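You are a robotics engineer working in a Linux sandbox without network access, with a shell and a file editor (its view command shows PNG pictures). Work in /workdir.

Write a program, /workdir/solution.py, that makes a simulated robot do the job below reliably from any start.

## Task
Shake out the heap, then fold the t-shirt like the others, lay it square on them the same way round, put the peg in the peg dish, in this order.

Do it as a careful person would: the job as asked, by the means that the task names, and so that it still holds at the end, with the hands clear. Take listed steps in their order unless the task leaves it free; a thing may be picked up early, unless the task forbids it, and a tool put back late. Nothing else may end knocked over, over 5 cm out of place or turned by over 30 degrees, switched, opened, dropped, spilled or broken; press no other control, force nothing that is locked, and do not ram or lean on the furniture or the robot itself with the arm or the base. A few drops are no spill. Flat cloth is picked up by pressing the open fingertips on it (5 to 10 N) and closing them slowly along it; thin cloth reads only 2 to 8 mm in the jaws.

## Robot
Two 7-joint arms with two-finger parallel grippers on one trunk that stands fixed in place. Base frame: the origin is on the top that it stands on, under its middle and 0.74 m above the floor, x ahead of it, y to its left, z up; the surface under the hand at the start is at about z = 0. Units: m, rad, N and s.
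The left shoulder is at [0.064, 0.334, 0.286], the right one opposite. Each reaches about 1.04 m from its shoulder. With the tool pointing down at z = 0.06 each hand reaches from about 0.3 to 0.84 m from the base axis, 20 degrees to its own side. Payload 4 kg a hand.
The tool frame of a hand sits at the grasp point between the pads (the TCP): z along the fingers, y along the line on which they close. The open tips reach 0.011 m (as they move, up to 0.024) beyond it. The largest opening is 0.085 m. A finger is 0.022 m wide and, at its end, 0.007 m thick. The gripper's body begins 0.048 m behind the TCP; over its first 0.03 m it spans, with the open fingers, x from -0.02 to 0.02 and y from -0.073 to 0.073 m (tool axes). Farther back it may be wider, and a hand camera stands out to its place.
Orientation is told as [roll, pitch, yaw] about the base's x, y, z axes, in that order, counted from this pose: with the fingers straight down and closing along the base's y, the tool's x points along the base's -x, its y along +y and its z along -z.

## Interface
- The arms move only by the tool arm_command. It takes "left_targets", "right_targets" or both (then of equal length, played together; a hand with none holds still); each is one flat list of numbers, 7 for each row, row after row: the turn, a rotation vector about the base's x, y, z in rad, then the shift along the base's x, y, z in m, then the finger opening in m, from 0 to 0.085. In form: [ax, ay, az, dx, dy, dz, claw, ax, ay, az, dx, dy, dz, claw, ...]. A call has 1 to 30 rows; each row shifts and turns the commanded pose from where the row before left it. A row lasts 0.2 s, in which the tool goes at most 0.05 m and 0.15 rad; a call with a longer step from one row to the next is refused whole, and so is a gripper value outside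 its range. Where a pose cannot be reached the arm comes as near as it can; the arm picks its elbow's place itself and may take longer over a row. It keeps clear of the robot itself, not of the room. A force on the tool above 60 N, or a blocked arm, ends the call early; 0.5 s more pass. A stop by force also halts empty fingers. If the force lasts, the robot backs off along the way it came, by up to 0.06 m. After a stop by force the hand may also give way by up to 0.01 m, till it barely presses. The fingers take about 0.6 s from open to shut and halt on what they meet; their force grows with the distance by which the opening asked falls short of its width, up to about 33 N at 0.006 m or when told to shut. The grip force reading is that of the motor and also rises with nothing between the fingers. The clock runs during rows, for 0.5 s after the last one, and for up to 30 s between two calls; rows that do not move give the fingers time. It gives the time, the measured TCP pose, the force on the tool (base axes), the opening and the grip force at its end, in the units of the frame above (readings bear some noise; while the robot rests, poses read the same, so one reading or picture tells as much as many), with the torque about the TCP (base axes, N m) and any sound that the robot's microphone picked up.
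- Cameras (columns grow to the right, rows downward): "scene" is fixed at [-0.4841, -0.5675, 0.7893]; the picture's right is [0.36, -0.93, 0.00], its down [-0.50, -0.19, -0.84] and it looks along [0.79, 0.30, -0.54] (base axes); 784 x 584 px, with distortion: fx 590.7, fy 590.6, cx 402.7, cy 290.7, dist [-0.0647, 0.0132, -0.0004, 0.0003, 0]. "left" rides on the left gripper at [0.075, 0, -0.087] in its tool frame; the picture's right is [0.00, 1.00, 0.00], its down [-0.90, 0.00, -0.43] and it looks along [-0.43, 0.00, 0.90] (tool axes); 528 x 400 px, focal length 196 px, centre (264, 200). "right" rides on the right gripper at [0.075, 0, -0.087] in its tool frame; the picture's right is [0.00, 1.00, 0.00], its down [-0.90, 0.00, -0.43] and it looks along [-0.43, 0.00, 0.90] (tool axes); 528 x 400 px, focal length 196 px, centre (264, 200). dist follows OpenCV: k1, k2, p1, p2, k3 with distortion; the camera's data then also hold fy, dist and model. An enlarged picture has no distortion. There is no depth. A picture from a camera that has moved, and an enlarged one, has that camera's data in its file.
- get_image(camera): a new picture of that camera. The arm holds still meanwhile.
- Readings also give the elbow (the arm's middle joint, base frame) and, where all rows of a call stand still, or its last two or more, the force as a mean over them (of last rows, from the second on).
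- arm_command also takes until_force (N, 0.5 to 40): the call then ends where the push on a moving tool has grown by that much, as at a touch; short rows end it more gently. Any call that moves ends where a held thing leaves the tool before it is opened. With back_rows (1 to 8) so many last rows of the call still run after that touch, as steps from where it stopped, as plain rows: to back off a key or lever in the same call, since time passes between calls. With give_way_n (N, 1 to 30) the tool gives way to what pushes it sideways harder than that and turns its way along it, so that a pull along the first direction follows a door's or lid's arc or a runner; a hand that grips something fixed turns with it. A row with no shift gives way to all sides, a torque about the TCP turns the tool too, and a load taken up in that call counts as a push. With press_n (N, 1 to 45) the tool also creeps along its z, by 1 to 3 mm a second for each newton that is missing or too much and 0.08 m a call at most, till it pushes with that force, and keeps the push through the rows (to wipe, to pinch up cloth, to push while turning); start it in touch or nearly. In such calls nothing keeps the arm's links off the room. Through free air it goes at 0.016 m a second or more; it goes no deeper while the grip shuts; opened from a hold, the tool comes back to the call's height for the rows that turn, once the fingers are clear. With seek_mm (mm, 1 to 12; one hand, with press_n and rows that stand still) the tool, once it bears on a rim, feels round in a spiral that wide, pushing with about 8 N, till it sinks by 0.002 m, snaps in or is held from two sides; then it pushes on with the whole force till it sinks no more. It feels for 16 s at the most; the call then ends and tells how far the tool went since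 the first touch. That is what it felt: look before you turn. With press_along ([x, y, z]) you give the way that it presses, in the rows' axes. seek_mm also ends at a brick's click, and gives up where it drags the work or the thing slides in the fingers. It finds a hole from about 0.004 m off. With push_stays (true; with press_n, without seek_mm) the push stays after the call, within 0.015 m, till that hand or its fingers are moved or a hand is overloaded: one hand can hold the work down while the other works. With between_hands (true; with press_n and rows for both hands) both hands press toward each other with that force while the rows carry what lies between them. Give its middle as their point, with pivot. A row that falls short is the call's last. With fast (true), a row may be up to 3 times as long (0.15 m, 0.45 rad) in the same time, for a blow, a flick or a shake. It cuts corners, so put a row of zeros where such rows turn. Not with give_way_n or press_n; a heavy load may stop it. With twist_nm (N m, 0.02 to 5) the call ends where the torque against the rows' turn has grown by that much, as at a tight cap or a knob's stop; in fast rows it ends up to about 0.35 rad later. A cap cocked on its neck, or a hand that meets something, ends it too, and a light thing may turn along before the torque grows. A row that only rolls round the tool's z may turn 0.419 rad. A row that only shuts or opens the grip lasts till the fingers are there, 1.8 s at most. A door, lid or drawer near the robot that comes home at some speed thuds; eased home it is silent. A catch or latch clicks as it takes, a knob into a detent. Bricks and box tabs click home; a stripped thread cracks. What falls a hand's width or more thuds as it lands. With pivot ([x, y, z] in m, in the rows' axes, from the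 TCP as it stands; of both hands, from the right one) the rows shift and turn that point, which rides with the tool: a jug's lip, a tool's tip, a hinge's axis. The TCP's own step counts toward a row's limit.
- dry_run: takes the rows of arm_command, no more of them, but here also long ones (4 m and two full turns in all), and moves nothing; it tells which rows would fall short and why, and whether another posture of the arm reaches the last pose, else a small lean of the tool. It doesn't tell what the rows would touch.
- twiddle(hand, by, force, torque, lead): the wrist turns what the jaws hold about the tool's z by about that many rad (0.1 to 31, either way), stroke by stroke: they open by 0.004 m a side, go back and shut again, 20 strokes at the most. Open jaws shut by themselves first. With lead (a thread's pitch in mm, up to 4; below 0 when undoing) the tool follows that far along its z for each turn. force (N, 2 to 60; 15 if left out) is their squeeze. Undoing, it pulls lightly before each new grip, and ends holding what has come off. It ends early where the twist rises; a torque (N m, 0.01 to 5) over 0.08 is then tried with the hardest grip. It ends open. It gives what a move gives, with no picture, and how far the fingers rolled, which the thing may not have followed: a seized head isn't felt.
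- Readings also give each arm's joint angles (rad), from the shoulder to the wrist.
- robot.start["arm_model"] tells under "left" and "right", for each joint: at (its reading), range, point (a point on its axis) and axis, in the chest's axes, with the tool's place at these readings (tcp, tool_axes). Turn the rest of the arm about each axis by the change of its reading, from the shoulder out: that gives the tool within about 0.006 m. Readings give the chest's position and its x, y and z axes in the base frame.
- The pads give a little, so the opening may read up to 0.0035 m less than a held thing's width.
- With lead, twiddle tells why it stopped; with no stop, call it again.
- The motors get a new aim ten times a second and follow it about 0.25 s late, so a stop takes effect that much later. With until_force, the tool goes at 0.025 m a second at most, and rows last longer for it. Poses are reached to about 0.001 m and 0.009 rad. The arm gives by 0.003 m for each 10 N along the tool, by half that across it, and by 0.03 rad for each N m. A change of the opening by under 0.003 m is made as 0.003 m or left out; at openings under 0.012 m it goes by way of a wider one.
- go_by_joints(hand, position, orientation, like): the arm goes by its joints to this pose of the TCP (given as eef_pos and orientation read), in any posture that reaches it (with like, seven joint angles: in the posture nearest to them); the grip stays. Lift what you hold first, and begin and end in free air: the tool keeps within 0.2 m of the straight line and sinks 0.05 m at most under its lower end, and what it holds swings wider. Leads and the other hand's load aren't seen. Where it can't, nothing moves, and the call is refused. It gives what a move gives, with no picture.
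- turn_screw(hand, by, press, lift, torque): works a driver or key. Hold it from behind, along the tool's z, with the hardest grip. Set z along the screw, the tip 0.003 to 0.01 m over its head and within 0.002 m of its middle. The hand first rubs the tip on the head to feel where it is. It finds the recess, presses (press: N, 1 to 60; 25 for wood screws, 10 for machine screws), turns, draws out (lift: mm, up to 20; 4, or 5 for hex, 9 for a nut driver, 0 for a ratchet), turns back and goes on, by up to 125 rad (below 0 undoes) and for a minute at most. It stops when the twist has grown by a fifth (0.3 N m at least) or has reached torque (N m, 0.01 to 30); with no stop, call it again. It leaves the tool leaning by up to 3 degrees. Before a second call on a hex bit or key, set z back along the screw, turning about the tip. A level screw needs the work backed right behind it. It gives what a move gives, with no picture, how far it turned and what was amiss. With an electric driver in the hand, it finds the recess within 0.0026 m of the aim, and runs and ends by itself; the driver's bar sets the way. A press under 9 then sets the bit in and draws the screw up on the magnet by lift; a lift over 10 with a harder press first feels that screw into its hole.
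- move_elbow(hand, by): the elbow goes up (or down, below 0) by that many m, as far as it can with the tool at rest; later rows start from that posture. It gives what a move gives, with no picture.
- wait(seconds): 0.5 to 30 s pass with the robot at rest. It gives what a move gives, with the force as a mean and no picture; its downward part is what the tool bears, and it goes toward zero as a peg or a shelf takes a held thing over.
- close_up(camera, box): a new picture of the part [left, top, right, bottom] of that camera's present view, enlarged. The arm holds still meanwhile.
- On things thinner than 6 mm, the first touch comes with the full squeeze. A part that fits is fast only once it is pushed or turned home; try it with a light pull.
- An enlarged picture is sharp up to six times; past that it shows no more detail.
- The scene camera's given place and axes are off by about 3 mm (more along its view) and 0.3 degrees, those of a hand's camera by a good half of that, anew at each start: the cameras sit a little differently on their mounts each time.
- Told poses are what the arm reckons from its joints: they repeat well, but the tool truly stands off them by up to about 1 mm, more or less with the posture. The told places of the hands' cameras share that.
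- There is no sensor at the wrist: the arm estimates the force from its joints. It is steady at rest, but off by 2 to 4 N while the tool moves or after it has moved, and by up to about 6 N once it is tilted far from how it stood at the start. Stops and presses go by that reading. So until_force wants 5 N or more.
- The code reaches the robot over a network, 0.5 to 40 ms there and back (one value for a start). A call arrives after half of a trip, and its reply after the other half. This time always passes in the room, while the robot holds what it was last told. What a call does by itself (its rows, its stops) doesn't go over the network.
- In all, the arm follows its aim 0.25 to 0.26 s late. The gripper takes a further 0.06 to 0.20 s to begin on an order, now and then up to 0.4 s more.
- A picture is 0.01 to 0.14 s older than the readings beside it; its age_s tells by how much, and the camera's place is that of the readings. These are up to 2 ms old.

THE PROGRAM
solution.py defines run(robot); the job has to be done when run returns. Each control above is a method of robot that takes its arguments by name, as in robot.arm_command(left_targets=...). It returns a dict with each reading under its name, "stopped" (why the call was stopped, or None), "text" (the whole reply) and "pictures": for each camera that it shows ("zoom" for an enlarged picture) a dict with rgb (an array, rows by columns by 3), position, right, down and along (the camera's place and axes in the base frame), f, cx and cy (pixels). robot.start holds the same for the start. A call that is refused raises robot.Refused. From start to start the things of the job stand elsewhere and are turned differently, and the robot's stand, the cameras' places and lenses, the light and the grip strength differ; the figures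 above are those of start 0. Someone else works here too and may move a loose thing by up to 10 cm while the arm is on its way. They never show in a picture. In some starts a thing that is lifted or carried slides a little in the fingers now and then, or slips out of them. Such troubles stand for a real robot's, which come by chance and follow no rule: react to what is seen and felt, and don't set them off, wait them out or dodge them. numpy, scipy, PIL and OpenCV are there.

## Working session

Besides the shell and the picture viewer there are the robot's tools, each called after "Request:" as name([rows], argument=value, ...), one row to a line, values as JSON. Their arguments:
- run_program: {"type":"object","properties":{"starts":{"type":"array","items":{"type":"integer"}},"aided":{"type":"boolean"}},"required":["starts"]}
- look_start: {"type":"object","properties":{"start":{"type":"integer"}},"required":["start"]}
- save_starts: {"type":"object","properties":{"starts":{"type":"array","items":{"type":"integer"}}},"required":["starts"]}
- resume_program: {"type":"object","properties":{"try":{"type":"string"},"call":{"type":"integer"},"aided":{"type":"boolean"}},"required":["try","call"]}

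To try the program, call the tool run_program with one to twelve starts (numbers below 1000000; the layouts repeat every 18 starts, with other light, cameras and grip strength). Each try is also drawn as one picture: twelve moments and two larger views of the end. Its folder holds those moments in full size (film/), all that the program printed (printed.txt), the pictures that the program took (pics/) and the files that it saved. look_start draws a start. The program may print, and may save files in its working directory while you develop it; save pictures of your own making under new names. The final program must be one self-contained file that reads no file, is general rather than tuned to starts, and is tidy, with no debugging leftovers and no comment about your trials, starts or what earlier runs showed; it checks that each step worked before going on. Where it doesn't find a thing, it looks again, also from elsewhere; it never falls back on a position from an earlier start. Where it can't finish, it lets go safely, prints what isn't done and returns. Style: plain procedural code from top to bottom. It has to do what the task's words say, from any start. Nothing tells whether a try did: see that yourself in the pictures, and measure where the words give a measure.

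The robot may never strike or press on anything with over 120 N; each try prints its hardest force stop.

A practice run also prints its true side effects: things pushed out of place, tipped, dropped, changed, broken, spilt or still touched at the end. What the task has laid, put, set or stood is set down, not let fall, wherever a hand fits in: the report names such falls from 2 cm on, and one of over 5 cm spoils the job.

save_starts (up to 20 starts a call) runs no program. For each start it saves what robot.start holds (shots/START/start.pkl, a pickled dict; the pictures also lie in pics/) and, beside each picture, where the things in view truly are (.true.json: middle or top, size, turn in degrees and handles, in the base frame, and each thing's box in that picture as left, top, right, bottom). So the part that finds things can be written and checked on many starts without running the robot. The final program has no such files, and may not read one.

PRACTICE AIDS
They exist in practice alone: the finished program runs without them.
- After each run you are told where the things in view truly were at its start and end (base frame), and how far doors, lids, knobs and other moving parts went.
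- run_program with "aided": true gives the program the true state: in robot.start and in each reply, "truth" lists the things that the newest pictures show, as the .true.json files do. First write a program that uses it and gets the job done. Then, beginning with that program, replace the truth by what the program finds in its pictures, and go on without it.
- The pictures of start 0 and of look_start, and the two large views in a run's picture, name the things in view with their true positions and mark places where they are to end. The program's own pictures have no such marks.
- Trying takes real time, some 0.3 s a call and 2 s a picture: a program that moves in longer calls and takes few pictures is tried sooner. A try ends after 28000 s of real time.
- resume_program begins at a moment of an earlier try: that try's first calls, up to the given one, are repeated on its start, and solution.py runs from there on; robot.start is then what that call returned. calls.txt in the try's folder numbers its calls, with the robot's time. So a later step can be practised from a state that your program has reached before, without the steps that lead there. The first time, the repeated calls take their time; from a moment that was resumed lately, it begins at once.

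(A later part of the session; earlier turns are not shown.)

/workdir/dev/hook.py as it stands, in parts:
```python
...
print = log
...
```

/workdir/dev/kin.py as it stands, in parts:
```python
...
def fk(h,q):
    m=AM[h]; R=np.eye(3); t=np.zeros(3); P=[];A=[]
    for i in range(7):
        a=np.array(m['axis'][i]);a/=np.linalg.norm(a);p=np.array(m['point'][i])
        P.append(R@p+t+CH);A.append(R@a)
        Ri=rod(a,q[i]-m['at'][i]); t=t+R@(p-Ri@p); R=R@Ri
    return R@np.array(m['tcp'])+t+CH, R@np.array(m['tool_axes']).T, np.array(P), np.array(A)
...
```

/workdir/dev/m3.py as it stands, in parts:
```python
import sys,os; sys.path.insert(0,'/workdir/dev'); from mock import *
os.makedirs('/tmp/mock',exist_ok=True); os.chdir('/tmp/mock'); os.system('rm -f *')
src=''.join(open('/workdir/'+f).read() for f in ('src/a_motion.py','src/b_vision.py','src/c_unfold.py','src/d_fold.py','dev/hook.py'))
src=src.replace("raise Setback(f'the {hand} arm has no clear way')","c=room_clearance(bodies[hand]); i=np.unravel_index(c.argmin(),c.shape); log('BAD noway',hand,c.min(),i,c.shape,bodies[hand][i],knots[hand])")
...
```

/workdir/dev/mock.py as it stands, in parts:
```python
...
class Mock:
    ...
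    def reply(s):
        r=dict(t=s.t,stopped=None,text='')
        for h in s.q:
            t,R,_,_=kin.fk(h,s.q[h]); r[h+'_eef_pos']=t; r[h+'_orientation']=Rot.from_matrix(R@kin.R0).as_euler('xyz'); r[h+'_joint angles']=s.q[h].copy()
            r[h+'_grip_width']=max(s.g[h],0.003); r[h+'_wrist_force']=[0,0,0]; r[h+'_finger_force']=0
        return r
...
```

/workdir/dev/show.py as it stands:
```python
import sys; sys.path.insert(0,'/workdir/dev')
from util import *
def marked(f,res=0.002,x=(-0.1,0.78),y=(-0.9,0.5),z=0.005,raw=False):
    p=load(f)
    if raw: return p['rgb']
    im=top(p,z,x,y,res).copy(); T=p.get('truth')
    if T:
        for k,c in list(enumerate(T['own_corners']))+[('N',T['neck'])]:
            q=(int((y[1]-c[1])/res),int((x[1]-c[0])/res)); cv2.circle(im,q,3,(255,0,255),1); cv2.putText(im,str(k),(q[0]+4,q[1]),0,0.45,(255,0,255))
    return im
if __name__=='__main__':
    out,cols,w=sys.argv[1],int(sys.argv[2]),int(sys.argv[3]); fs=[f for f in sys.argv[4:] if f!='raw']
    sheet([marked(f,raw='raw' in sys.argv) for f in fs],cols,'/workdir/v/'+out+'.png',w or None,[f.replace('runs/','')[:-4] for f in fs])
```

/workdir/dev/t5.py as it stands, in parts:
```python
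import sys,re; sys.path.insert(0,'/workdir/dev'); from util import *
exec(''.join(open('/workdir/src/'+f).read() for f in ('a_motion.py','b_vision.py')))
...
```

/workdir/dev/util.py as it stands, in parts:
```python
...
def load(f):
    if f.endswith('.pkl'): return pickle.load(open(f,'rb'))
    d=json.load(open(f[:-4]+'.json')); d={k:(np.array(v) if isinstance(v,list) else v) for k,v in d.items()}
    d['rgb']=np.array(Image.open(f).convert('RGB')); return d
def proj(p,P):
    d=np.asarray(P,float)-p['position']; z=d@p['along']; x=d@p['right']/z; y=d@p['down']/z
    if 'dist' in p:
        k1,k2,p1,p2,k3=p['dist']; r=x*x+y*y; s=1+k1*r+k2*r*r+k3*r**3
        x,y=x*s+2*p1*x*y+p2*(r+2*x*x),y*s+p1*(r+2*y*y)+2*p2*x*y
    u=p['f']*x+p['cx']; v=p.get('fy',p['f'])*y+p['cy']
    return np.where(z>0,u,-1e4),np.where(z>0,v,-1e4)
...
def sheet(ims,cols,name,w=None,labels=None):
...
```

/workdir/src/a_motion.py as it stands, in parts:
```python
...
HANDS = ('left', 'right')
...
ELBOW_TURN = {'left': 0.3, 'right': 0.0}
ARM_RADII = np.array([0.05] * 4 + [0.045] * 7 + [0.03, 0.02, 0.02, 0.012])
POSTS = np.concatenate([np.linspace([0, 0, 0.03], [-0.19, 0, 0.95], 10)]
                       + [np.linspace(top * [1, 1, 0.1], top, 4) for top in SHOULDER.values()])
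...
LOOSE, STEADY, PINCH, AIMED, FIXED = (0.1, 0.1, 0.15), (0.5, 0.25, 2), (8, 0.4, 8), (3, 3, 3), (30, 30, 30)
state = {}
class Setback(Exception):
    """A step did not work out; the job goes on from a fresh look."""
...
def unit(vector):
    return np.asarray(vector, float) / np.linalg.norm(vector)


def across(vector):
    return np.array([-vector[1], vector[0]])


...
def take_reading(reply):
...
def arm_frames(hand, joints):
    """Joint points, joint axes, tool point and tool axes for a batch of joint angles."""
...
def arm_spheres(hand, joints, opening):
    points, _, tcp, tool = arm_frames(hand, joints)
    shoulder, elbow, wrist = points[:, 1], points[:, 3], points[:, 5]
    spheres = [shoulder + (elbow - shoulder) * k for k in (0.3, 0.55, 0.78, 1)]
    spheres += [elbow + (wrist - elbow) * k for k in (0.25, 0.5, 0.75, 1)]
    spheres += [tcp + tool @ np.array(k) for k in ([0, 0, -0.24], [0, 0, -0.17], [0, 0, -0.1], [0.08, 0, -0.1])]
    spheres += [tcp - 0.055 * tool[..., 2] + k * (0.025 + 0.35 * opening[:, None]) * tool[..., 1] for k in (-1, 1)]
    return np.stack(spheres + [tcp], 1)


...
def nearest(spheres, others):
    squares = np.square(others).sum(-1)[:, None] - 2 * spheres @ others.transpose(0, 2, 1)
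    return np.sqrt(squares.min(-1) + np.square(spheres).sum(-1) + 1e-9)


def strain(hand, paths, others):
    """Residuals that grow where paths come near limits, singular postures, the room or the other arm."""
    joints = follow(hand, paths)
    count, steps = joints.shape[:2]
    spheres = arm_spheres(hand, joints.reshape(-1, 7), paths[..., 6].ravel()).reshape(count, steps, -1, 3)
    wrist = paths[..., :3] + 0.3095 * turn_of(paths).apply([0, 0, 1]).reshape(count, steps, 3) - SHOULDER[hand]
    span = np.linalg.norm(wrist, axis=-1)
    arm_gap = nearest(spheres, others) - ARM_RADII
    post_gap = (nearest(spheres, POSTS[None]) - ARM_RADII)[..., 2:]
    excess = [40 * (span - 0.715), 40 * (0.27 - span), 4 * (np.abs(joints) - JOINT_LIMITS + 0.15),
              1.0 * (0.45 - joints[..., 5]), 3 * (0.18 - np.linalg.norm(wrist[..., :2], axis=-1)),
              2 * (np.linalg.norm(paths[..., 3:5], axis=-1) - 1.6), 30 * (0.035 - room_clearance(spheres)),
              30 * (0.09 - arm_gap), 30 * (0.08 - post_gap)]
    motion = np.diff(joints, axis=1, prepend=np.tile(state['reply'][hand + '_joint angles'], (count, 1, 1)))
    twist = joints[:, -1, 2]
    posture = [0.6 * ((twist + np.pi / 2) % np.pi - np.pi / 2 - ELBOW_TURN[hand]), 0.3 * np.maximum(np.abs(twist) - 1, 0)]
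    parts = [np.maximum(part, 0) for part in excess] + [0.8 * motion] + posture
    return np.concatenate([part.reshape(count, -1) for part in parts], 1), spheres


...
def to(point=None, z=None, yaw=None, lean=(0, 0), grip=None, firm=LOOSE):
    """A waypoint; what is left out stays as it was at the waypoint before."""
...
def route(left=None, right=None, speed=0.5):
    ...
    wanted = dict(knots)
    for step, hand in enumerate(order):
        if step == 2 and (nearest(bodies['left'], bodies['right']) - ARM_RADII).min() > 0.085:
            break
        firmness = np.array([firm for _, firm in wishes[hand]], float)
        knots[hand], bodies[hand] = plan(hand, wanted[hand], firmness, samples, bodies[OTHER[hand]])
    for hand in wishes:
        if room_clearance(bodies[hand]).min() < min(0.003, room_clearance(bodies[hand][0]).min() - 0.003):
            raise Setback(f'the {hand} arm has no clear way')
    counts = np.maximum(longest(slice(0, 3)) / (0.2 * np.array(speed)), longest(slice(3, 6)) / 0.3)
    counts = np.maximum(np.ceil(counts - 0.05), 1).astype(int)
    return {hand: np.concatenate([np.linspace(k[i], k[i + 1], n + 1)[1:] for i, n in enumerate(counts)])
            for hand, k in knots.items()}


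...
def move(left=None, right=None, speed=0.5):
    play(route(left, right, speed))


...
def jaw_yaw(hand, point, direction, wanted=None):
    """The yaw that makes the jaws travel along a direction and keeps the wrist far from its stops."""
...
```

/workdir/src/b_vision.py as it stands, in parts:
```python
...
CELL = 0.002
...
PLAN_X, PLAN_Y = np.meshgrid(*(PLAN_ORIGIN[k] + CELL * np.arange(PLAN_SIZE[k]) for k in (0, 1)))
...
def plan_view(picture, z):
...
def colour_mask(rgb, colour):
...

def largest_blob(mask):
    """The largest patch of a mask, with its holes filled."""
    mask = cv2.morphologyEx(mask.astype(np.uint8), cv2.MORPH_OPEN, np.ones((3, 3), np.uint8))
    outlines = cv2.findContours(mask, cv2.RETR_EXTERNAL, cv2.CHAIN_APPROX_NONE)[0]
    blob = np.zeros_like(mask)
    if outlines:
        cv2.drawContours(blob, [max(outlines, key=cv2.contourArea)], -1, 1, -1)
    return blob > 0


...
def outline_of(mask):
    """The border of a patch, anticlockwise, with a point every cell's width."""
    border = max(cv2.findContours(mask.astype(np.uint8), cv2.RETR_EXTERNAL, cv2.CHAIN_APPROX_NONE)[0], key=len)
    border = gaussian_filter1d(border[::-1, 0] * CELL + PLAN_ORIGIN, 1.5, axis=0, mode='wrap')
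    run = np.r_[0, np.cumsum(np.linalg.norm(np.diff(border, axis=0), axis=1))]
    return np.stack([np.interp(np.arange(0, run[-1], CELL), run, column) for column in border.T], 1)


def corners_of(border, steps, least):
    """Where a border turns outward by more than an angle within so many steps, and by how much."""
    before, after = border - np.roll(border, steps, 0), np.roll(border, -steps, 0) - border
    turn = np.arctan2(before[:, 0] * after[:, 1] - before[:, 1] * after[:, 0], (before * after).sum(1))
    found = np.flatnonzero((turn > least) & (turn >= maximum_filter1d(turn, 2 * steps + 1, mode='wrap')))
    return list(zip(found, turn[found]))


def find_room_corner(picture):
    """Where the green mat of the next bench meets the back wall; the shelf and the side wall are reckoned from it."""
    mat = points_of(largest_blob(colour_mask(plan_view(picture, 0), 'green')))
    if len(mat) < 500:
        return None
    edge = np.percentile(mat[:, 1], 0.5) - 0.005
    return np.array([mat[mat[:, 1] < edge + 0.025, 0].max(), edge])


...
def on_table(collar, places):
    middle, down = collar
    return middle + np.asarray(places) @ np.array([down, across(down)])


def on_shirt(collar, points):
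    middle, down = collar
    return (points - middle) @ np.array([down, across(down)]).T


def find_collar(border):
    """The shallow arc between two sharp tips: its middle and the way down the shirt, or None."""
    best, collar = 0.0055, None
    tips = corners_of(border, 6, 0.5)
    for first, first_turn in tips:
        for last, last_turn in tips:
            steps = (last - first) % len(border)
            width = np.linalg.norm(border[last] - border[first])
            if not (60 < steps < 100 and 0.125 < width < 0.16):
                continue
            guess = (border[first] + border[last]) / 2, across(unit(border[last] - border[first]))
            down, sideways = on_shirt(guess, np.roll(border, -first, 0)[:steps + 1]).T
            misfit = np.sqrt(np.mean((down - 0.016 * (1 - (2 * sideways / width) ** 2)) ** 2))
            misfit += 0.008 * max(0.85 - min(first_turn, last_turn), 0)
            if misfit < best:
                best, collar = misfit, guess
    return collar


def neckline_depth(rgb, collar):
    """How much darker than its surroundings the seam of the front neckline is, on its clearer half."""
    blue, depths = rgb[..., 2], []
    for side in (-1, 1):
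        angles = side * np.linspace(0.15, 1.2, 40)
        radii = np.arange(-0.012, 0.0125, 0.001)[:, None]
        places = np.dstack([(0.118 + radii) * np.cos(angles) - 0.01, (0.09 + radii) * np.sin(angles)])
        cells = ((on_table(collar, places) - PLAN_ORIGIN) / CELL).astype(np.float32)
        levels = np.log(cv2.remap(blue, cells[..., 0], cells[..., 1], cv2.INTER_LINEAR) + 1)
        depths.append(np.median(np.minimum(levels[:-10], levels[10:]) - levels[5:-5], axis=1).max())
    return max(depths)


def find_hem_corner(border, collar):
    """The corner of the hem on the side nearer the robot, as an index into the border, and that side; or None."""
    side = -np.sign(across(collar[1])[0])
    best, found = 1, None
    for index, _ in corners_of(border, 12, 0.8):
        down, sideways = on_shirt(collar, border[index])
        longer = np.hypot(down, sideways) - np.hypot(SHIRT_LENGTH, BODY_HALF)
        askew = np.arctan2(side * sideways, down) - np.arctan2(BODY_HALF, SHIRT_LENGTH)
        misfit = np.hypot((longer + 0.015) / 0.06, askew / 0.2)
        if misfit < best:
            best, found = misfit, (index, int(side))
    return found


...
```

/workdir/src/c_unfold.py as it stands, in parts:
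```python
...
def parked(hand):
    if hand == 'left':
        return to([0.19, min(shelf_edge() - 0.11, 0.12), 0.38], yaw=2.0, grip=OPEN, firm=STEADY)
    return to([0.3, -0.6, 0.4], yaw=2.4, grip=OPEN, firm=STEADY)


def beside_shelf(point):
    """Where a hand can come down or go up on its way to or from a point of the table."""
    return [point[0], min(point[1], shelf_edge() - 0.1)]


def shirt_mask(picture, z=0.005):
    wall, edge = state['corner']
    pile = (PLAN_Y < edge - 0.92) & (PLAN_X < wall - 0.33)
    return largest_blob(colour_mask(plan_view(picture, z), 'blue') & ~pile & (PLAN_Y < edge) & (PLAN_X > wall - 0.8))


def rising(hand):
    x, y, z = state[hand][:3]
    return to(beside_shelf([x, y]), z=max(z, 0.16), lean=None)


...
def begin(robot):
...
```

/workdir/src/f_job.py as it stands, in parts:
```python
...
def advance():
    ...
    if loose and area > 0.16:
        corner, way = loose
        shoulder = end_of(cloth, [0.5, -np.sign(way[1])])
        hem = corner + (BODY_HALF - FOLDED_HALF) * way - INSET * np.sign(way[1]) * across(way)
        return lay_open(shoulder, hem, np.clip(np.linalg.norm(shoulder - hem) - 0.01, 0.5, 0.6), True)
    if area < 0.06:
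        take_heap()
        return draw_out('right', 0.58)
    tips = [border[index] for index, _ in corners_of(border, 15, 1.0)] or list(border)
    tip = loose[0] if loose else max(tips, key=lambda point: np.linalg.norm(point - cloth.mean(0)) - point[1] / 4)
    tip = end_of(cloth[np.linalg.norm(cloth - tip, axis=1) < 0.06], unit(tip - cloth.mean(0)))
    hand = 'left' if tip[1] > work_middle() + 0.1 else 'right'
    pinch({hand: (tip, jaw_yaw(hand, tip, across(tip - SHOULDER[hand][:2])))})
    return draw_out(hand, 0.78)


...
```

View /workdir/runs/010_start27/film.png

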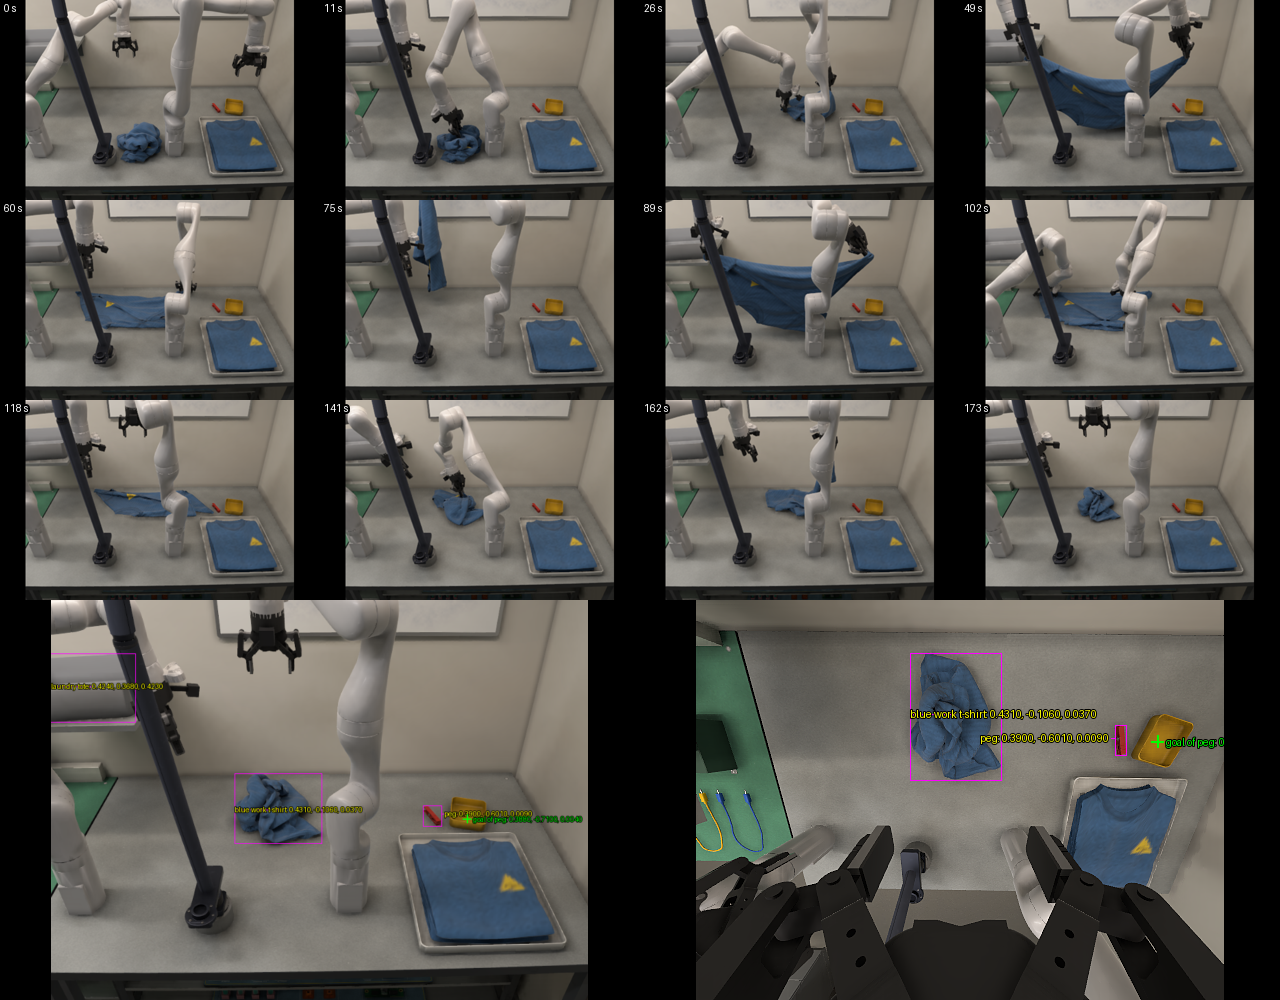

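```bash
cd /workdir; cat dev/kin.py; python - <<'EOF'
s=open('/workdir/src/a_motion.py').read()
s=s.replace("ARM_RADII = np.array([0.05] * 4 + [0.045] * 7 + [0.03, 0.02, 0.02, 0.012])","ARM_RADII = np.array([0.06, 0.065, 0.07, 0.07, 0.07, 0.06] + [0.047] * 7 + [0.03, 0.02, 0.02, 0.012])")
s=s.replace("for k in (0.3, 0.55, 0.78, 1)]","for k in (0.3, 0.48, 0.6, 0.72, 0.85, 1)]")
s=s.replace("post_gap = (nearest(spheres, POSTS[None]) - ARM_RADII)[..., 2:]","post_gap = (nearest(spheres, POSTS[None]) - ARM_RADII)[..., 4:]")
open('/workdir/src/a_motion.py','w').write(s)
EOF
cat > dev/m4.py <<'EOF'
import sys,os; sys.path.insert(0,'/workdir/dev'); from mock import *
os.makedirs('/tmp/mock',exist_ok=True); os.chdir('/tmp/mock'); os.system('rm -f *')
src=''.join(open('/workdir/'+f).read() for f in ('src/a_motion.py','src/b_vision.py','src/c_unfold.py','src/d_fold.py'))
src=src.replace("raise Setback(f'the {hand} arm has no clear way')","pass")
exec(src)
np.set_printoptions(precision=2,suppress=True,linewidth=220)
n=int(sys.argv[1]); R=Mock(n,globals()); begin(R); move(left=[parked('left')],right=[parked('right')])
def swivel(h,q):
    P=arm_frames(h,np.array([q]))[0][0]; a=unit(P[5]-P[1]); up=unit([0,0,1]-a*a[2]); e=P[3]-P[1]
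    return np.arctan2(e@np.cross(a,up),e@up)
t,Rm=kin.fk('left',R.q['left'])[:2]; qr=R.q['right'].copy(); keep={h:state[h].copy() for h in HANDS}
for psi in (0,0.4,0.7,1.0):
    def res(q):
        a,b=kin.fk('left',q)[:2]; return np.r_[10*(a-t),Rot.from_matrix(b@Rm.T).as_rotvec(),swivel('left',q)-psi]
    q0=least_squares(res,[1.2+psi*1.5,0.1+psi*.5,psi*1.5,1.6,0,1.6,0]).x; print('psi',psi,q0,arm_frames('left',q0[None])[0][0,3])
    for x in (0.3,0.45,state['corner'][0]-0.09):
        row=''
        for y in (-0.2,-0.1,0.0,0.1,0.2,0.28):
            R.q={'left':q0.copy(),'right':qr.copy()}; state.update({h:keep[h].copy() for h in HANDS}); take_reading(R.reply())
            p=np.array([x,y+state['corner'][1]-0.43]); yaw=jaw_yaw('left',p,[1,0])
            try: move(left=[to(beside_shelf(p), z= 0.15, yaw=yaw, grip=0.06, firm=STEADY), to(p, z= 0.06, firm=PINCH), to(z=0.02, firm=PINCH)])
            except Setback as e: row+='X'
            I=[v for k,v in state['reply'].items() if 'dt=' in k][0]['left']
            row+=f" [{I['room']:.3f} j6={I['j6']:.1f} s={swivel('left',R.q['left']):.2f} l={np.linalg.norm(state['left'][3:5]):.1f}]"
        print(f'{x:.2f}',row)
EOF
python dev/m4.py 9
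```

```text
import pickle, numpy as np
from scipy.spatial.transform import Rotation as Rot
np.set_printoptions(precision=3, suppress=True, linewidth=200)
st=pickle.load(open('/workdir/shots/0/start.pkl','rb')); AM=st['arm_model']; CH=np.array([0,0,0.286])
R0=np.diag([-1.,1,-1])
def rod(a,t):
    K=np.array([[0,-a[2],a[1]],[a[2],0,-a[0]],[-a[1],a[0],0]]); return np.eye(3)+np.sin(t)*K+(1-np.cos(t))*K@K
def fk(h,q):
    m=AM[h]; R=np.eye(3); t=np.zeros(3); P=[];A=[]
    for i in range(7):
        a=np.array(m['axis'][i]);a/=np.linalg.norm(a);p=np.array(m['point'][i])
        P.append(R@p+t+CH);A.append(R@a)
        Ri=rod(a,q[i]-m['at'][i]); t=t+R@(p-Ri@p); R=R@Ri
    return R@np.array(m['tcp'])+t+CH, R@np.array(m['tool_axes']).T, np.array(P), np.array(A)
def ik(h,p,T,q0,it=100):
    q=np.array(q0,float); lo,hi=np.array(AM[h]['range']).T
    for k in range(it):
        t,R,P,A=fk(h,q); e=np.r_[p-t,0.3*Rot.from_matrix(T@R.T).as_rotvec()]
        if np.linalg.norm(e)<5e-4: break
        J=np.r_[np.cross(A,t-P).T,0.3*A.T]
        free=np.ones(7)
        for _ in range(3):
            Jf=J*free; dq=Jf.T@np.linalg.solve(Jf@Jf.T+1e-4*np.eye(6),e)
            bad=((q<=lo+1e-6)&(dq<0))|((q>=hi-1e-6)&(dq>0))
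            if not bad.any(): break
            free[bad]=0
        q=np.clip(q+dq*min(1,0.3/np.abs(dq).max()),lo,hi)
    return q,np.linalg.norm(e)
if __name__=='__main__':
    for h in AM:
        print(fk(h,np.zeros(7)))
    print(fk('right',[-1.326, -0.358, -1.066, 1.157, -0.377, 2.053, -3.061]))
def chain(h,q):
    t,R,P,A=fk(h,q); return np.array([P[0]*[1,1,0],P[1],P[3],P[5],t-0.13*R[:,2],t])
def segd(a,b,c,d):
    s=np.linspace(0,1,25)[:,None]; X=a+(b-a)*s; e=d-c; u=np.clip((X-c)@e/(e@e),0,1)[:,None]; return np.linalg.norm(X-c-u*e,axis=1).min()
SH={'left':np.array([0.06,0.33,0.286]),'right':np.array([0.06,-0.33,0.286])}
def elbow(h,w,psi):
    v=w-SH[h]; d=np.linalg.norm(v); v=v/d; a=(d*d+0.4208**2-0.3143**2)/(2*d); r=np.sqrt(max(0.4208**2-a*a,1e-6))
    side=np.cross([0,0,1],v); side/=np.linalg.norm(side); up=np.cross(v,side)
    return SH[h]+a*v+r*(np.cos(psi)*up+np.sin(psi)*side)
def swivel(h,q):
    c=chain(h,q); v=c[3]-SH[h]; v/=np.linalg.norm(v); side=np.cross([0,0,1],v); side/=np.linalg.norm(side); up=np.cross(v,side); e=c[2]-SH[h]
    return np.arctan2(e@side,e@up)
def aik(h,p,T,psi):
    w=p-0.3095*T[:,2]; e=elbow(h,w,psi); u=(e-SH[h])/np.linalg.norm(e-SH[h]); f=(w-e)/np.linalg.norm(w-e); n=np.cross(u,f); n/=np.linalg.norm(n)
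    F=np.c_[np.cross(n,u),n,u]; a=Rot.from_matrix(F).as_euler('ZYZ')
    if abs(a[2])>np.pi/2: a=np.array([a[0]-np.pi*np.sign(a[0]),-a[1],a[2]-np.pi*np.sign(a[2])])
    q4=np.arccos(u@f); b=Rot.from_matrix((F@Rot.from_euler('y',q4).as_matrix()).T@T@np.diag([-1,-1,1.])).as_euler('ZYZ')
    s=1 if h=='left' else -1
    return np.array([-s*a[0],a[1],s*a[2],q4,s*b[0],b[1],s*b[2]])
psi 0 [ 0.91  0.13 -0.    1.54 -0.19  1.73  0.25] [0.09 0.29 0.7 ]
0.30  [0.077 j6=1.0 s=0.00 l=0.1] [0.076 j6=0.9 s=0.00 l=0.1] [0.067 j6=0.8 s=0.01 l=0.2] [0.061 j6=0.6 s=0.03 l=0.3] [0.034 j6=0.6 s=0.08 l=0.4] [0.032 j6=0.6 s=0.16 l=0.6]
0.45  [0.031 j6=1.3 s=0.07 l=0.2] [0.030 j6=0.9 s=0.09 l=0.2] [0.030 j6=1.0 s=0.15 l=0.4] [0.030 j6=1.0 s=0.22 l=0.6] [0.025 j6=0.8 s=0.32 l=0.7] [0.028 j6=0.9 s=0.37 l=0.8]
0.55  [0.019 j6=1.3 s=0.00 l=0.1] [0.012 j6=0.1 s=0.36 l=0.4] [0.017 j6=0.4 s=0.26 l=0.3] [0.014 j6=0.7 s=0.40 l=1.0] [0.014 j6=0.6 s=0.48 l=0.9] [0.008 j6=0.5 s=0.46 l=0.8]
psi 0.4 [ 1.96  0.27  1.38  1.57 -0.36  1.83  0.57] [0.02 0.23 0.69]
0.30  [0.087 j6=1.0 s=0.74 l=0.1] [0.083 j6=0.9 s=0.67 l=0.0] [0.073 j6=0.8 s=0.63 l=0.1] [0.064 j6=0.7 s=0.58 l=0.2] [0.042 j6=0.6 s=0.59 l=0.4] [0.039 j6=0.5 s=0.66 l=0.6]
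0.45  [0.083 j6=1.1 s=0.75 l=0.1] [0.078 j6=1.1 s=0.70 l=0.0] [0.071 j6=0.9 s=0.64 l=0.0] [0.063 j6=0.8 s=0.60 l=0.1] [0.041 j6=0.8 s=0.67 l=0.4] [0.038 j6=0.8 s=0.79 l=0.6]
0.55  [0.033 j6=1.2 s=0.79 l=0.2] [0.034 j6=1.2 s=0.77 l=0.0] [0.034 j6=1.2 s=0.77 l=0.1] [0.035 j6=1.2 s=0.82 l=0.4] [0.037 j6=1.1 s=0.92 l=0.6] [0.037 j6=1.1 s=1.01 l=0.8]
psi 0.7 [ 2.01  0.44  1.66  1.57 -0.47  1.93  0.8 ] [-0.02  0.17  0.67]
0.30  [0.088 j6=1.8 s=1.11 l=0.4] [0.082 j6=0.9 s=0.79 l=0.2] [0.072 j6=0.9 s=0.76 l=0.0] [0.063 j6=0.8 s=0.74 l=0.2] [0.042 j6=0.7 s=0.76 l=0.4] [0.040 j6=0.6 s=0.83 l=0.6]
0.45  [0.082 j6=1.2 s=0.92 l=0.1] [0.078 j6=1.1 s=0.85 l=0.1] [0.071 j6=1.0 s=0.78 l=0.0] [0.051 j6=0.9 s=0.72 l=0.1] [0.043 j6=0.9 s=0.83 l=0.4] [0.039 j6=0.8 s=0.94 l=0.6]
0.55  [0.032 j6=1.3 s=0.91 l=0.2] [0.032 j6=1.2 s=0.85 l=0.2] [0.032 j6=1.2 s=0.84 l=0.0] [0.033 j6=1.1 s=0.88 l=0.2] [0.037 j6=1.1 s=0.97 l=0.5] [0.038 j6=1.1 s=1.08 l=0.8]
psi 1.0 [ 1.96  0.62  1.85  1.57 -0.56  2.06  1.02] [-0.03  0.1   0.63]
0.30  [0.079 j6=1.3 s=0.94 l=0.8] [0.080 j6=1.2 s=0.93 l=0.5] [0.073 j6=1.1 s=0.93 l=0.2] [0.050 j6=0.9 s=0.92 l=0.1] [0.040 j6=0.9 s=1.02 l=0.4] [0.040 j6=0.8 s=1.05 l=0.6]
0.45  [0.083 j6=1.3 s=1.08 l=0.3] [0.079 j6=1.2 s=1.01 l=0.2] [0.072 j6=1.1 s=0.94 l=0.1] [0.045 j6=1.0 s=0.91 l=0.1] [0.041 j6=1.0 s=1.02 l=0.4] [0.038 j6=0.9 s=1.13 l=0.6]
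0.55  [0.034 j6=1.3 s=1.06 l=0.3] [0.034 j6=1.3 s=1.00 l=0.2] [0.033 j6=1.2 s=0.94 l=0.2] [0.034 j6=1.2 s=0.99 l=0.1] [0.038 j6=1.2 s=1.11 l=0.4] [0.039 j6=1.1 s=1.21 l=0.7]
```

```bash
cd /workdir; python dev/show.py a 3 660 runs/010_start20/p0{32,45,64}*z.pkl runs/010_start27/p0{24,37,45}*z.pkl; python dev/show.py b 3 640 raw runs/010_start20/p0{24,32,64}*z.pkl runs/010_start27/p0{24,37,45}*z.pkl
```

```text
(no output)
```

View /workdir/v/b.png

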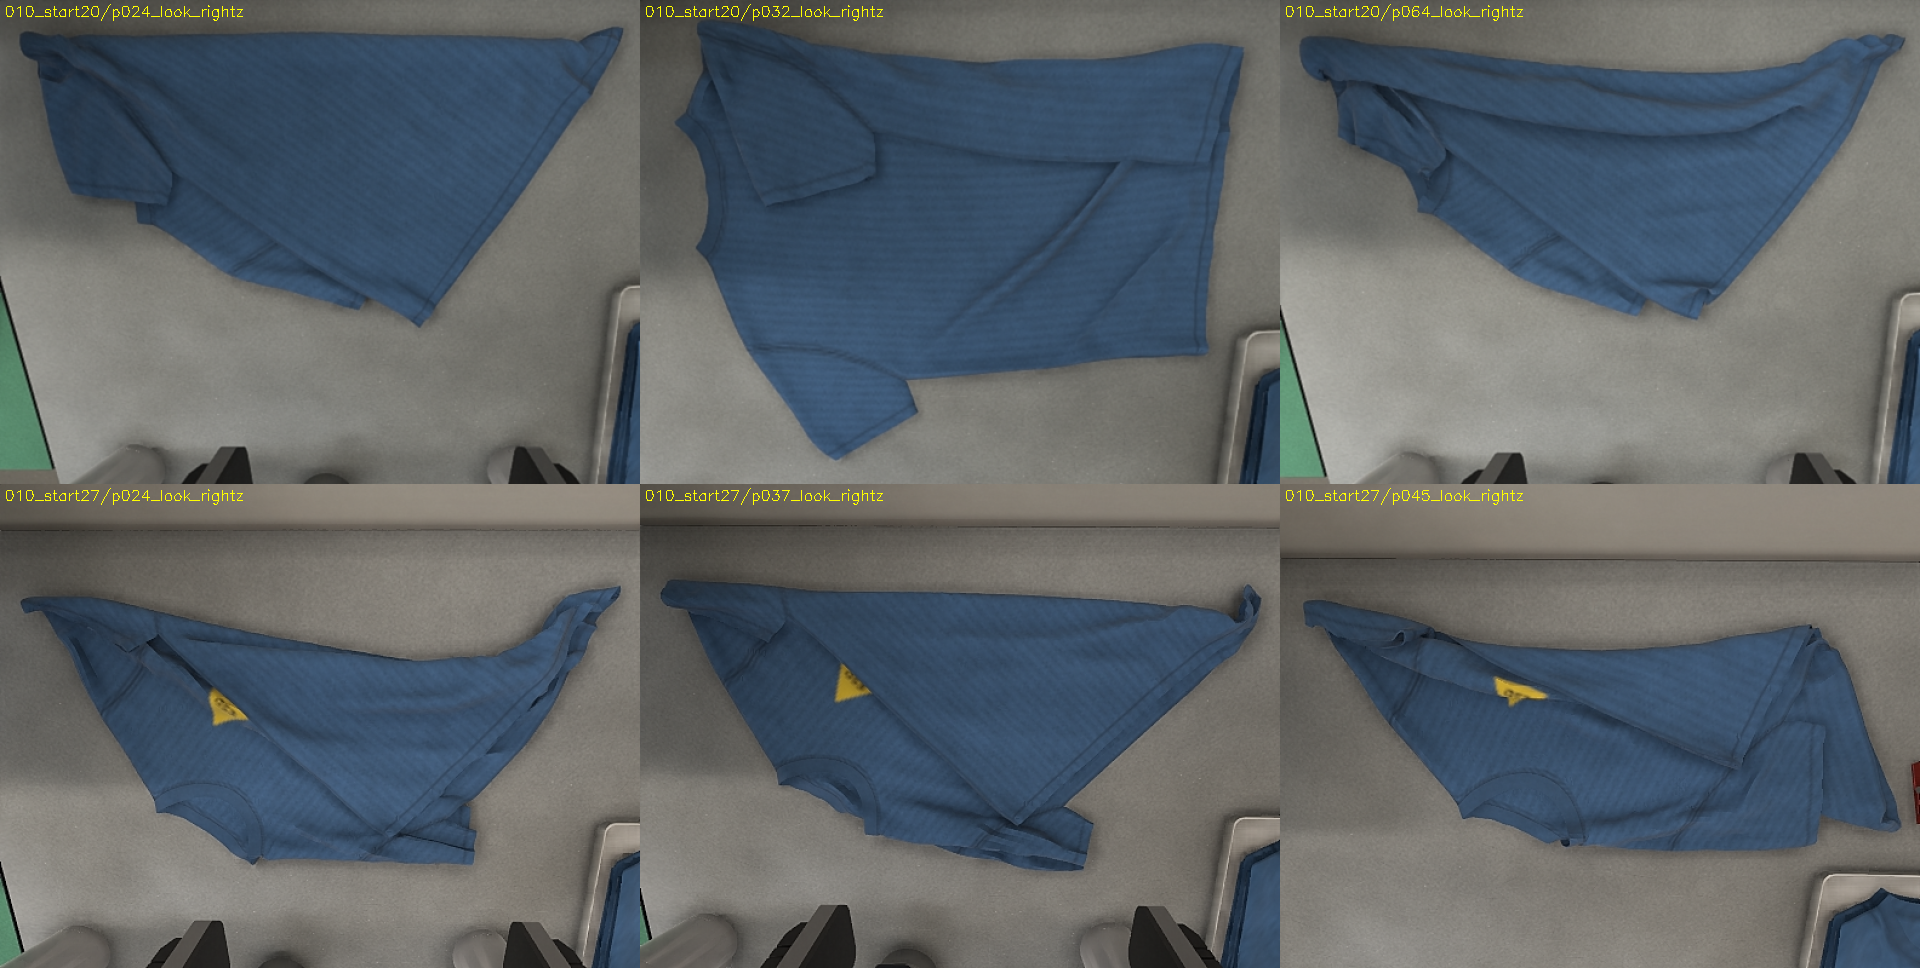

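View /workdir/v/a.png

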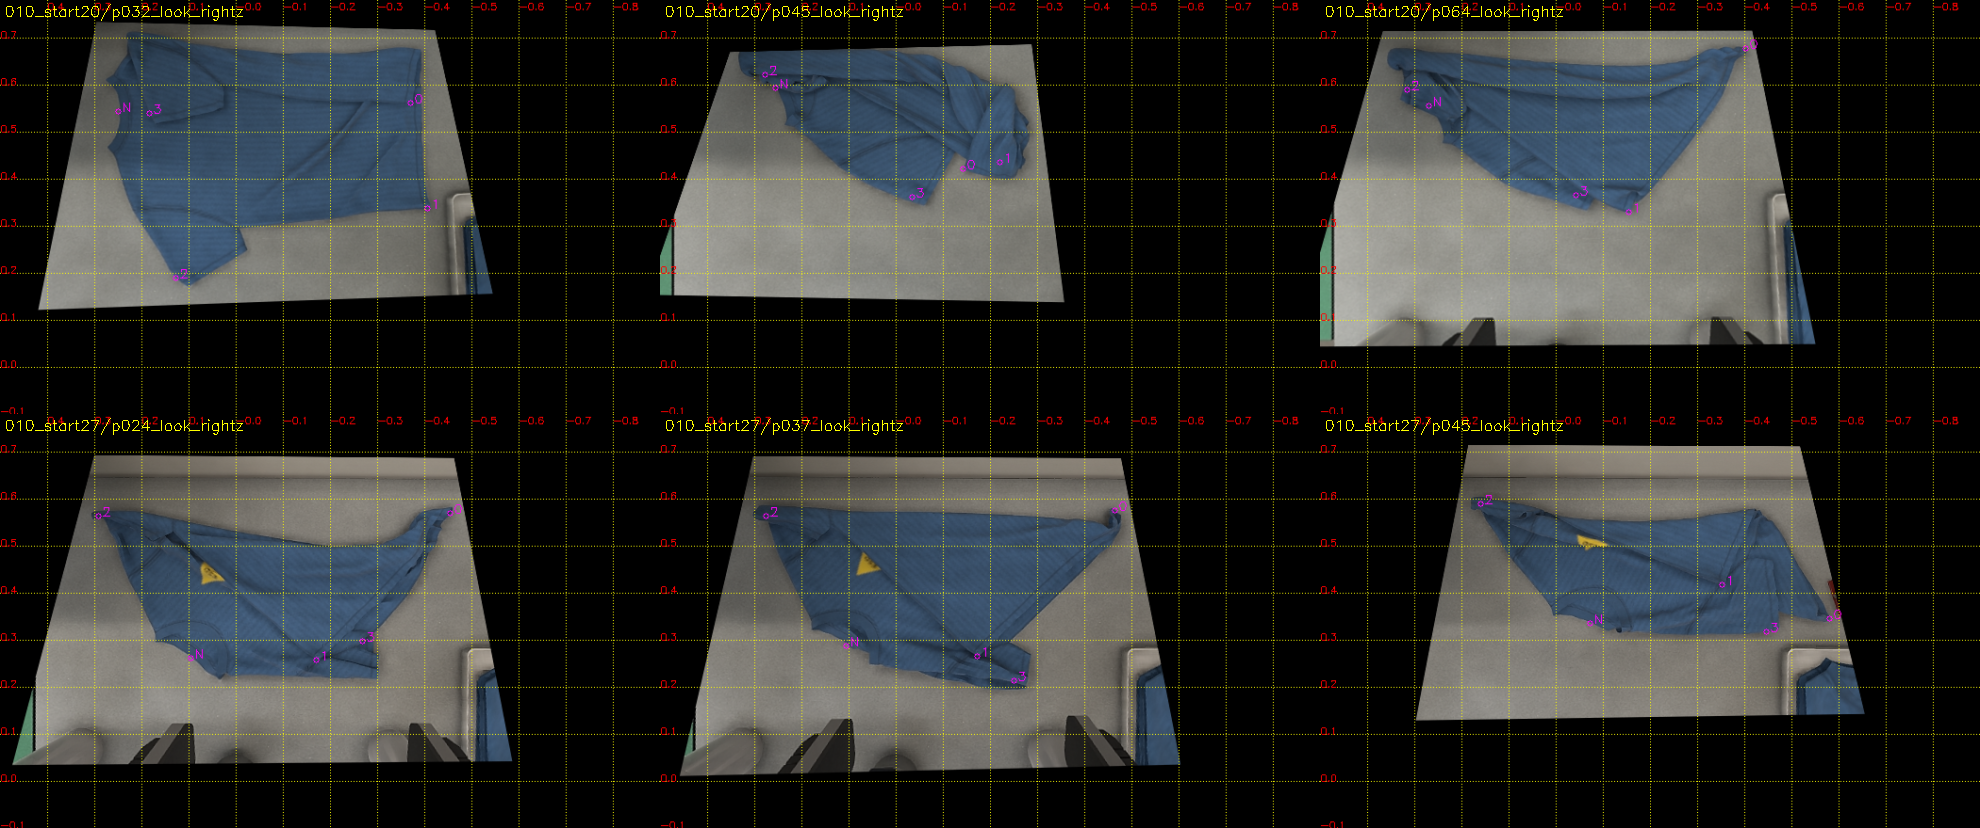

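```bash
cd /workdir; python - <<'EOF'
s=open('src/c_unfold.py').read()
old=s[s.index("def shirt_mask"):s.index("def rising")]
new='''def shirt_mask(picture, z=0.005):
    wall, edge = state['corner']
    rgb = plan_view(picture, z)
    beside_pile = (PLAN_Y > edge - 0.92) | (PLAN_X > wall - 0.33)
    cloth = colour_mask(rgb, 'blue') & beside_pile | grown(colour_mask(rgb, 'yellow'), 1) & (PLAN_Y > edge - 0.92)
    return largest_blob(cloth & (PLAN_Y < edge) & (PLAN_X > wall - 0.8))


'''
s=s.replace(old,new); open('src/c_unfold.py','w').write(s)
s=open('src/b_vision.py').read()
s=s.replace('def largest_blob(mask):','''def grown(mask, cells):
    return cv2.dilate(mask.astype(np.uint8), np.ones((2 * cells + 1,) * 2, np.uint8)) > 0


def largest_blob(mask):''')
open('src/b_vision.py','w').write(s)
EOF
cat > dev/t6.py <<'EOF'
import sys,re; sys.path.insert(0,'/workdir/dev'); from util import *
exec(''.join(open('/workdir/src/'+f).read() for f in ('a_motion.py','b_vision.py','c_unfold.py')))
np.set_printoptions(precision=3,suppress=True,linewidth=200)
for f in sorted(glob.glob('runs/0*/p*z.pkl')):
    p=load(f); T=p.get('truth')
    if not T or 'corner' not in p or p['corner'] is None: continue
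    state['corner']=p['corner']; mask=shirt_mask(p); area=mask.sum()*CELL**2
    if area<0.07: continue
    border=outline_of(mask); N=np.array(T['neck'][:2]); dist=np.linalg.norm(border-N,axis=1).min()
    print(f[5:-16],f'area {area:.3f} neck-border {dist:.3f}', 'OLD', find_collar(border) is not None)
    tips=corners_of(border,6,0.35)
    before, after = border - np.roll(border, 22, 0), np.roll(border, -22, 0) - border
    big = np.arctan2(before[:, 0] * after[:, 1] - before[:, 1] * after[:, 0], (before * after).sum(1))
    for a,ta in tips:
        for b,tb in tips:
            steps=(b-a)%len(border); w=np.linalg.norm(border[b]-border[a])
            if not (60<steps<100 and 0.11<w<0.17): continue
            g=(border[a]+border[b])/2, across(unit(border[b]-border[a]))
            d,sd=on_shirt(g,np.roll(border,-a,0)[:steps+1]).T; arc=1-(2*sd/w)**2; depth=d@arc/(arc@arc); mis=np.sqrt(np.mean((d-depth*arc)**2))
            ok=np.linalg.norm(g[0]+0.016*g[1]-N)<0.025
            if ok or depth>0.003: print('      ','TRUE ' if ok else 'false',f'len {steps*CELL:.3f} w {w:.3f} depth {depth:.4f} mis {mis:.4f} turn {ta:.2f} {tb:.2f} big {big[a]:.2f} {big[b]:.2f}', on_shirt(g,N) if ok else '')
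EOF
python dev/t6.py
```

```text
009_start10/p021 area 0.193 neck-border 0.003 OLD True
       TRUE  len 0.162 w 0.153 depth 0.0217 mis 0.0006 turn 1.20 1.22 big 0.95 1.02 [0.018 0.001]
       false len 0.158 w 0.151 depth 0.0130 mis 0.0030 turn 1.22 0.60 big 1.02 0.97 
       false len 0.138 w 0.131 depth 0.0103 mis 0.0036 turn 1.22 0.45 big 1.02 0.38 
009_start10/p029 area 0.221 neck-border 0.109 OLD False
009_start12/p021 area 0.199 neck-border 0.000 OLD True
       TRUE  len 0.156 w 0.150 depth 0.0168 mis 0.0006 turn 1.32 1.14 big 0.97 0.96 [0.016 0.   ]
009_start12/p029 area 0.104 neck-border 0.001 OLD True
       false len 0.178 w 0.159 depth 0.0053 mis 0.0096 turn 1.00 0.75 big 1.17 0.69 
       TRUE  len 0.154 w 0.147 depth 0.0185 mis 0.0005 turn 1.14 1.08 big 0.84 0.92 [ 0.019 -0.   ]
009_start3/p021 area 0.204 neck-border 0.002 OLD True
       TRUE  len 0.150 w 0.146 depth 0.0131 mis 0.0008 turn 1.18 1.02 big 0.87 0.91 [0.012 0.002]
009_start3/p029 area 0.125 neck-border 0.001 OLD True
       false len 0.172 w 0.154 depth 0.0125 mis 0.0099 turn 0.90 0.88 big 0.98 1.45 
       TRUE  len 0.150 w 0.142 depth 0.0192 mis 0.0010 turn 1.13 1.06 big 0.91 0.95 [ 0.018 -0.002]
009_start6/p021 area 0.222 neck-border 0.156 OLD False
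009_start6/p027 area 0.222 neck-border 0.156 OLD False
010_start20/p024 area 0.189 neck-border 0.037 OLD False
010_start20/p032 area 0.254 neck-border 0.004 OLD False
       TRUE  len 0.158 w 0.144 depth 0.0264 mis 0.0014 turn 1.38 1.18 big 1.24 0.95 [0.02  0.003]
010_start20/p045 area 0.126 neck-border 0.003 OLD False
       false len 0.122 w 0.117 depth 0.0055 mis 0.0028 turn 0.62 0.44 big 1.03 0.31 
       TRUE  len 0.156 w 0.133 depth 0.0295 mis 0.0023 turn 0.56 1.44 big 0.70 0.93 [0.029 0.008]
       false len 0.176 w 0.115 depth 0.0159 mis 0.0206 turn 1.08 1.20 big 1.27 0.77 
010_start20/p064 area 0.162 neck-border 0.012 OLD False
       TRUE  len 0.140 w 0.127 depth 0.0213 mis 0.0047 turn 0.97 1.28 big 1.21 0.90 [0.03  0.012]
010_start23/p024 area 0.191 neck-border 0.011 OLD False
       TRUE  len 0.166 w 0.146 depth 0.0059 mis 0.0087 turn 1.02 1.34 big 0.42 1.00 [ 0.017 -0.   ]
       false len 0.164 w 0.120 depth 0.0408 mis 0.0076 turn 0.75 1.03 big 1.07 1.32 
010_start23/p032 area 0.263 neck-border 0.002 OLD True
       TRUE  len 0.148 w 0.136 depth 0.0221 mis 0.0024 turn 1.01 1.17 big 0.88 0.91 [0.017 0.004]
010_start23/p040 area 0.259 neck-border 0.003 OLD True
       TRUE  len 0.150 w 0.141 depth 0.0208 mis 0.0015 turn 1.17 1.16 big 1.06 0.83 [0.017 0.004]
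010_start23/p048 area 0.179 neck-border 0.005 OLD True
       TRUE  len 0.160 w 0.151 depth 0.0206 mis 0.0009 turn 1.10 1.10 big 1.06 0.87 [ 0.015 -0.001]
010_start23/p056 area 0.220 neck-border 0.003 OLD True
       TRUE  len 0.158 w 0.149 depth 0.0218 mis 0.0011 turn 1.07 1.18 big 0.80 0.91 [0.018 0.003]
010_start23/p064 area 0.254 neck-border 0.004 OLD True
       TRUE  len 0.156 w 0.147 depth 0.0219 mis 0.0011 turn 1.41 1.06 big 0.97 0.75 [0.016 0.002]
010_start23/p072 area 0.253 neck-border 0.004 OLD True
       TRUE  len 0.154 w 0.145 depth 0.0212 mis 0.0007 turn 1.09 1.17 big 0.79 0.95 [ 0.016 -0.002]
010_start25/p024 area 0.196 neck-border 0.004 OLD False
       TRUE  len 0.182 w 0.163 depth 0.0329 mis 0.0028 turn 1.03 1.26 big 1.18 0.93 [ 0.029 -0.013]
010_start25/p032 area 0.266 neck-border 0.003 OLD True
       false len 0.142 w 0.123 depth 0.0200 mis 0.0076 turn 1.62 0.88 big 2.09 0.79 
       TRUE  len 0.178 w 0.169 depth 0.0135 mis 0.0041 turn 0.49 1.05 big 0.87 0.87 [ 0.012 -0.012]
       TRUE  len 0.152 w 0.144 depth 0.0184 mis 0.0016 turn 0.88 1.05 big 0.79 0.87 [0.014 0.   ]
010_start25/p040 area 0.266 neck-border 0.002 OLD True
       TRUE  len 0.158 w 0.148 depth 0.0218 mis 0.0010 turn 1.24 1.25 big 1.02 0.87 [ 0.019 -0.002]
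010_start25/p048 area 0.258 neck-border 0.002 OLD True
       TRUE  len 0.150 w 0.140 depth 0.0213 mis 0.0010 turn 0.98 1.18 big 0.66 0.97 [0.019 0.002]
010_start25/p056 area 0.263 neck-border 0.002 OLD True
       TRUE  len 0.158 w 0.148 depth 0.0222 mis 0.0011 turn 1.32 1.07 big 1.10 0.84 [ 0.019 -0.002]
010_start25/p064 area 0.182 neck-border 0.002 OLD True
       TRUE  len 0.152 w 0.143 depth 0.0205 mis 0.0011 turn 1.25 0.98 big 1.04 0.67 [ 0.018 -0.008]
010_start27/p024 area 0.169 neck-border 0.005 OLD False
       TRUE  len 0.158 w 0.155 depth 0.0080 mis 0.0033 turn 1.33 1.07 big 0.97 0.71 [ 0.004 -0.006]
010_start27/p037 area 0.190 neck-border 0.005 OLD True
       TRUE  len 0.154 w 0.143 depth 0.0130 mis 0.0044 turn 1.20 1.26 big 0.91 0.72 [ 0.005 -0.009]
010_start27/p045 area 0.143 neck-border 0.003 OLD False
       TRUE  len 0.148 w 0.143 depth 0.0045 mis 0.0030 turn 1.23 0.77 big 0.95 0.28 [ 0.    -0.009]
```

```bash
cd /workdir; python - <<'EOF'
s=open('src/b_vision.py').read()
old=s[s.index("def corners_of"):s.index("def find_room_corner")]
new='''def turns_of(border, steps):
    """How much a border turns outward within so many steps either way."""
    before, after = border - np.roll(border, steps, 0), np.roll(border, -steps, 0) - border
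    return np.arctan2(before[:, 0] * after[:, 1] - before[:, 1] * after[:, 0], (before * after).sum(1))


def corners_of(border, steps, least):
    turn = turns_of(border, steps)
    return np.flatnonzero((turn > least) & (turn >= maximum_filter1d(turn, 2 * steps + 1, mode='wrap')))


'''
s=s.replace(old,new)
old=s[s.index("def find_collar"):s.index("def neckline_depth")]
new='''def find_collar(border):
    """The shallow arc between two sharp tips: its middle and the way down the shirt, or None."""
    best, collar = 1.15, None
    tips, sharp, wide = corners_of(border, 6, 0.5), turns_of(border, 6), turns_of(border, 22)
    for first in tips:
        for last in tips:
            steps = (last - first) % len(border)
            width = np.linalg.norm(border[last] - border[first])
            if not (60 < steps < 100 and width > 0.11):
                continue
            guess = (border[first] + border[last]) / 2, across(unit(border[last] - border[first]))
            down, sideways = on_shirt(guess, np.roll(border, -first, 0)[:steps + 1]).T
            arc = 1 - (2 * sideways / width) ** 2
            depth = down @ arc / (arc @ arc)
            excess = [np.std(down - depth * arc) / 0.005, abs(steps * CELL - 0.154) / 0.02, 1 - depth / 0.014,
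                      (0.95 - sharp[[first, last]].min()) / 0.35, (wide[[first, last]].max() - 1.2) / 0.3]
            misfit = np.linalg.norm(np.maximum(excess, 0))
            if misfit < best:
                best, collar = misfit, guess
    return collar


'''
s=s.replace(old,new)
s=s.replace("for index, _ in corners_of(border, 12, 0.8):","for index in corners_of(border, 12, 0.8):")
s=s.replace("misfit = np.hypot((longer + 0.015) / 0.06, askew / 0.2)","misfit = np.hypot((longer + 0.03) / 0.085, (askew - 0.05) / 0.28)")
open('src/b_vision.py','w').write(s)
s=open('src/f_job.py').read()
s=s.replace("[border[index] for index, _ in corners_of(border, 15, 1.0)] or list(border)","list(border[corners_of(border, 15, 1.0)]) or list(border)")
open('src/f_job.py','w').write(s)
EOF
cat > dev/t7.py <<'EOF'
import sys,re; sys.path.insert(0,'/workdir/dev'); from util import *
exec(''.join(open('/workdir/src/'+f).read() for f in ('a_motion.py','b_vision.py','c_unfold.py')))
np.set_printoptions(precision=3,suppress=True,linewidth=200)
ims=[];lab=[]
for f in sorted(glob.glob('runs/0*/p*z.pkl')):
    p=load(f); T=p.get('truth')
    if 'corner' not in p or p['corner'] is None: continue
    state['corner']=p['corner']; mask=shirt_mask(p); area=mask.sum()*CELL**2
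    if area<0.07: continue
    border=outline_of(mask); c=find_collar(border)
    if not c: continue
    A,B=np.meshgrid(np.arange(-0.02,0.16,0.001),np.arange(-0.12,0.12,0.001),indexing='ij')
    P=on_table(c,np.dstack([A,B])); u,v=proj(p,np.dstack([P,0*A+0.005]))
    im=cv2.remap(p['rgb'],(u-0.5).astype('f4'),(v-0.5).astype('f4'),cv2.INTER_CUBIC)[...,2].astype('f4')
    im=np.clip((im/np.median(im[60:])-0.65)*450,0,255).astype('u1')
    ims.append(np.dstack([im]*3)); lab.append(f[5:-16].replace('start','')+f' {neckline_depth(plan_view(p,0.005),c):.3f}')
sheet(ims,6,'v/a.png',320,lab)
EOF
python dev/t7.py
```

```text
(no output)
```

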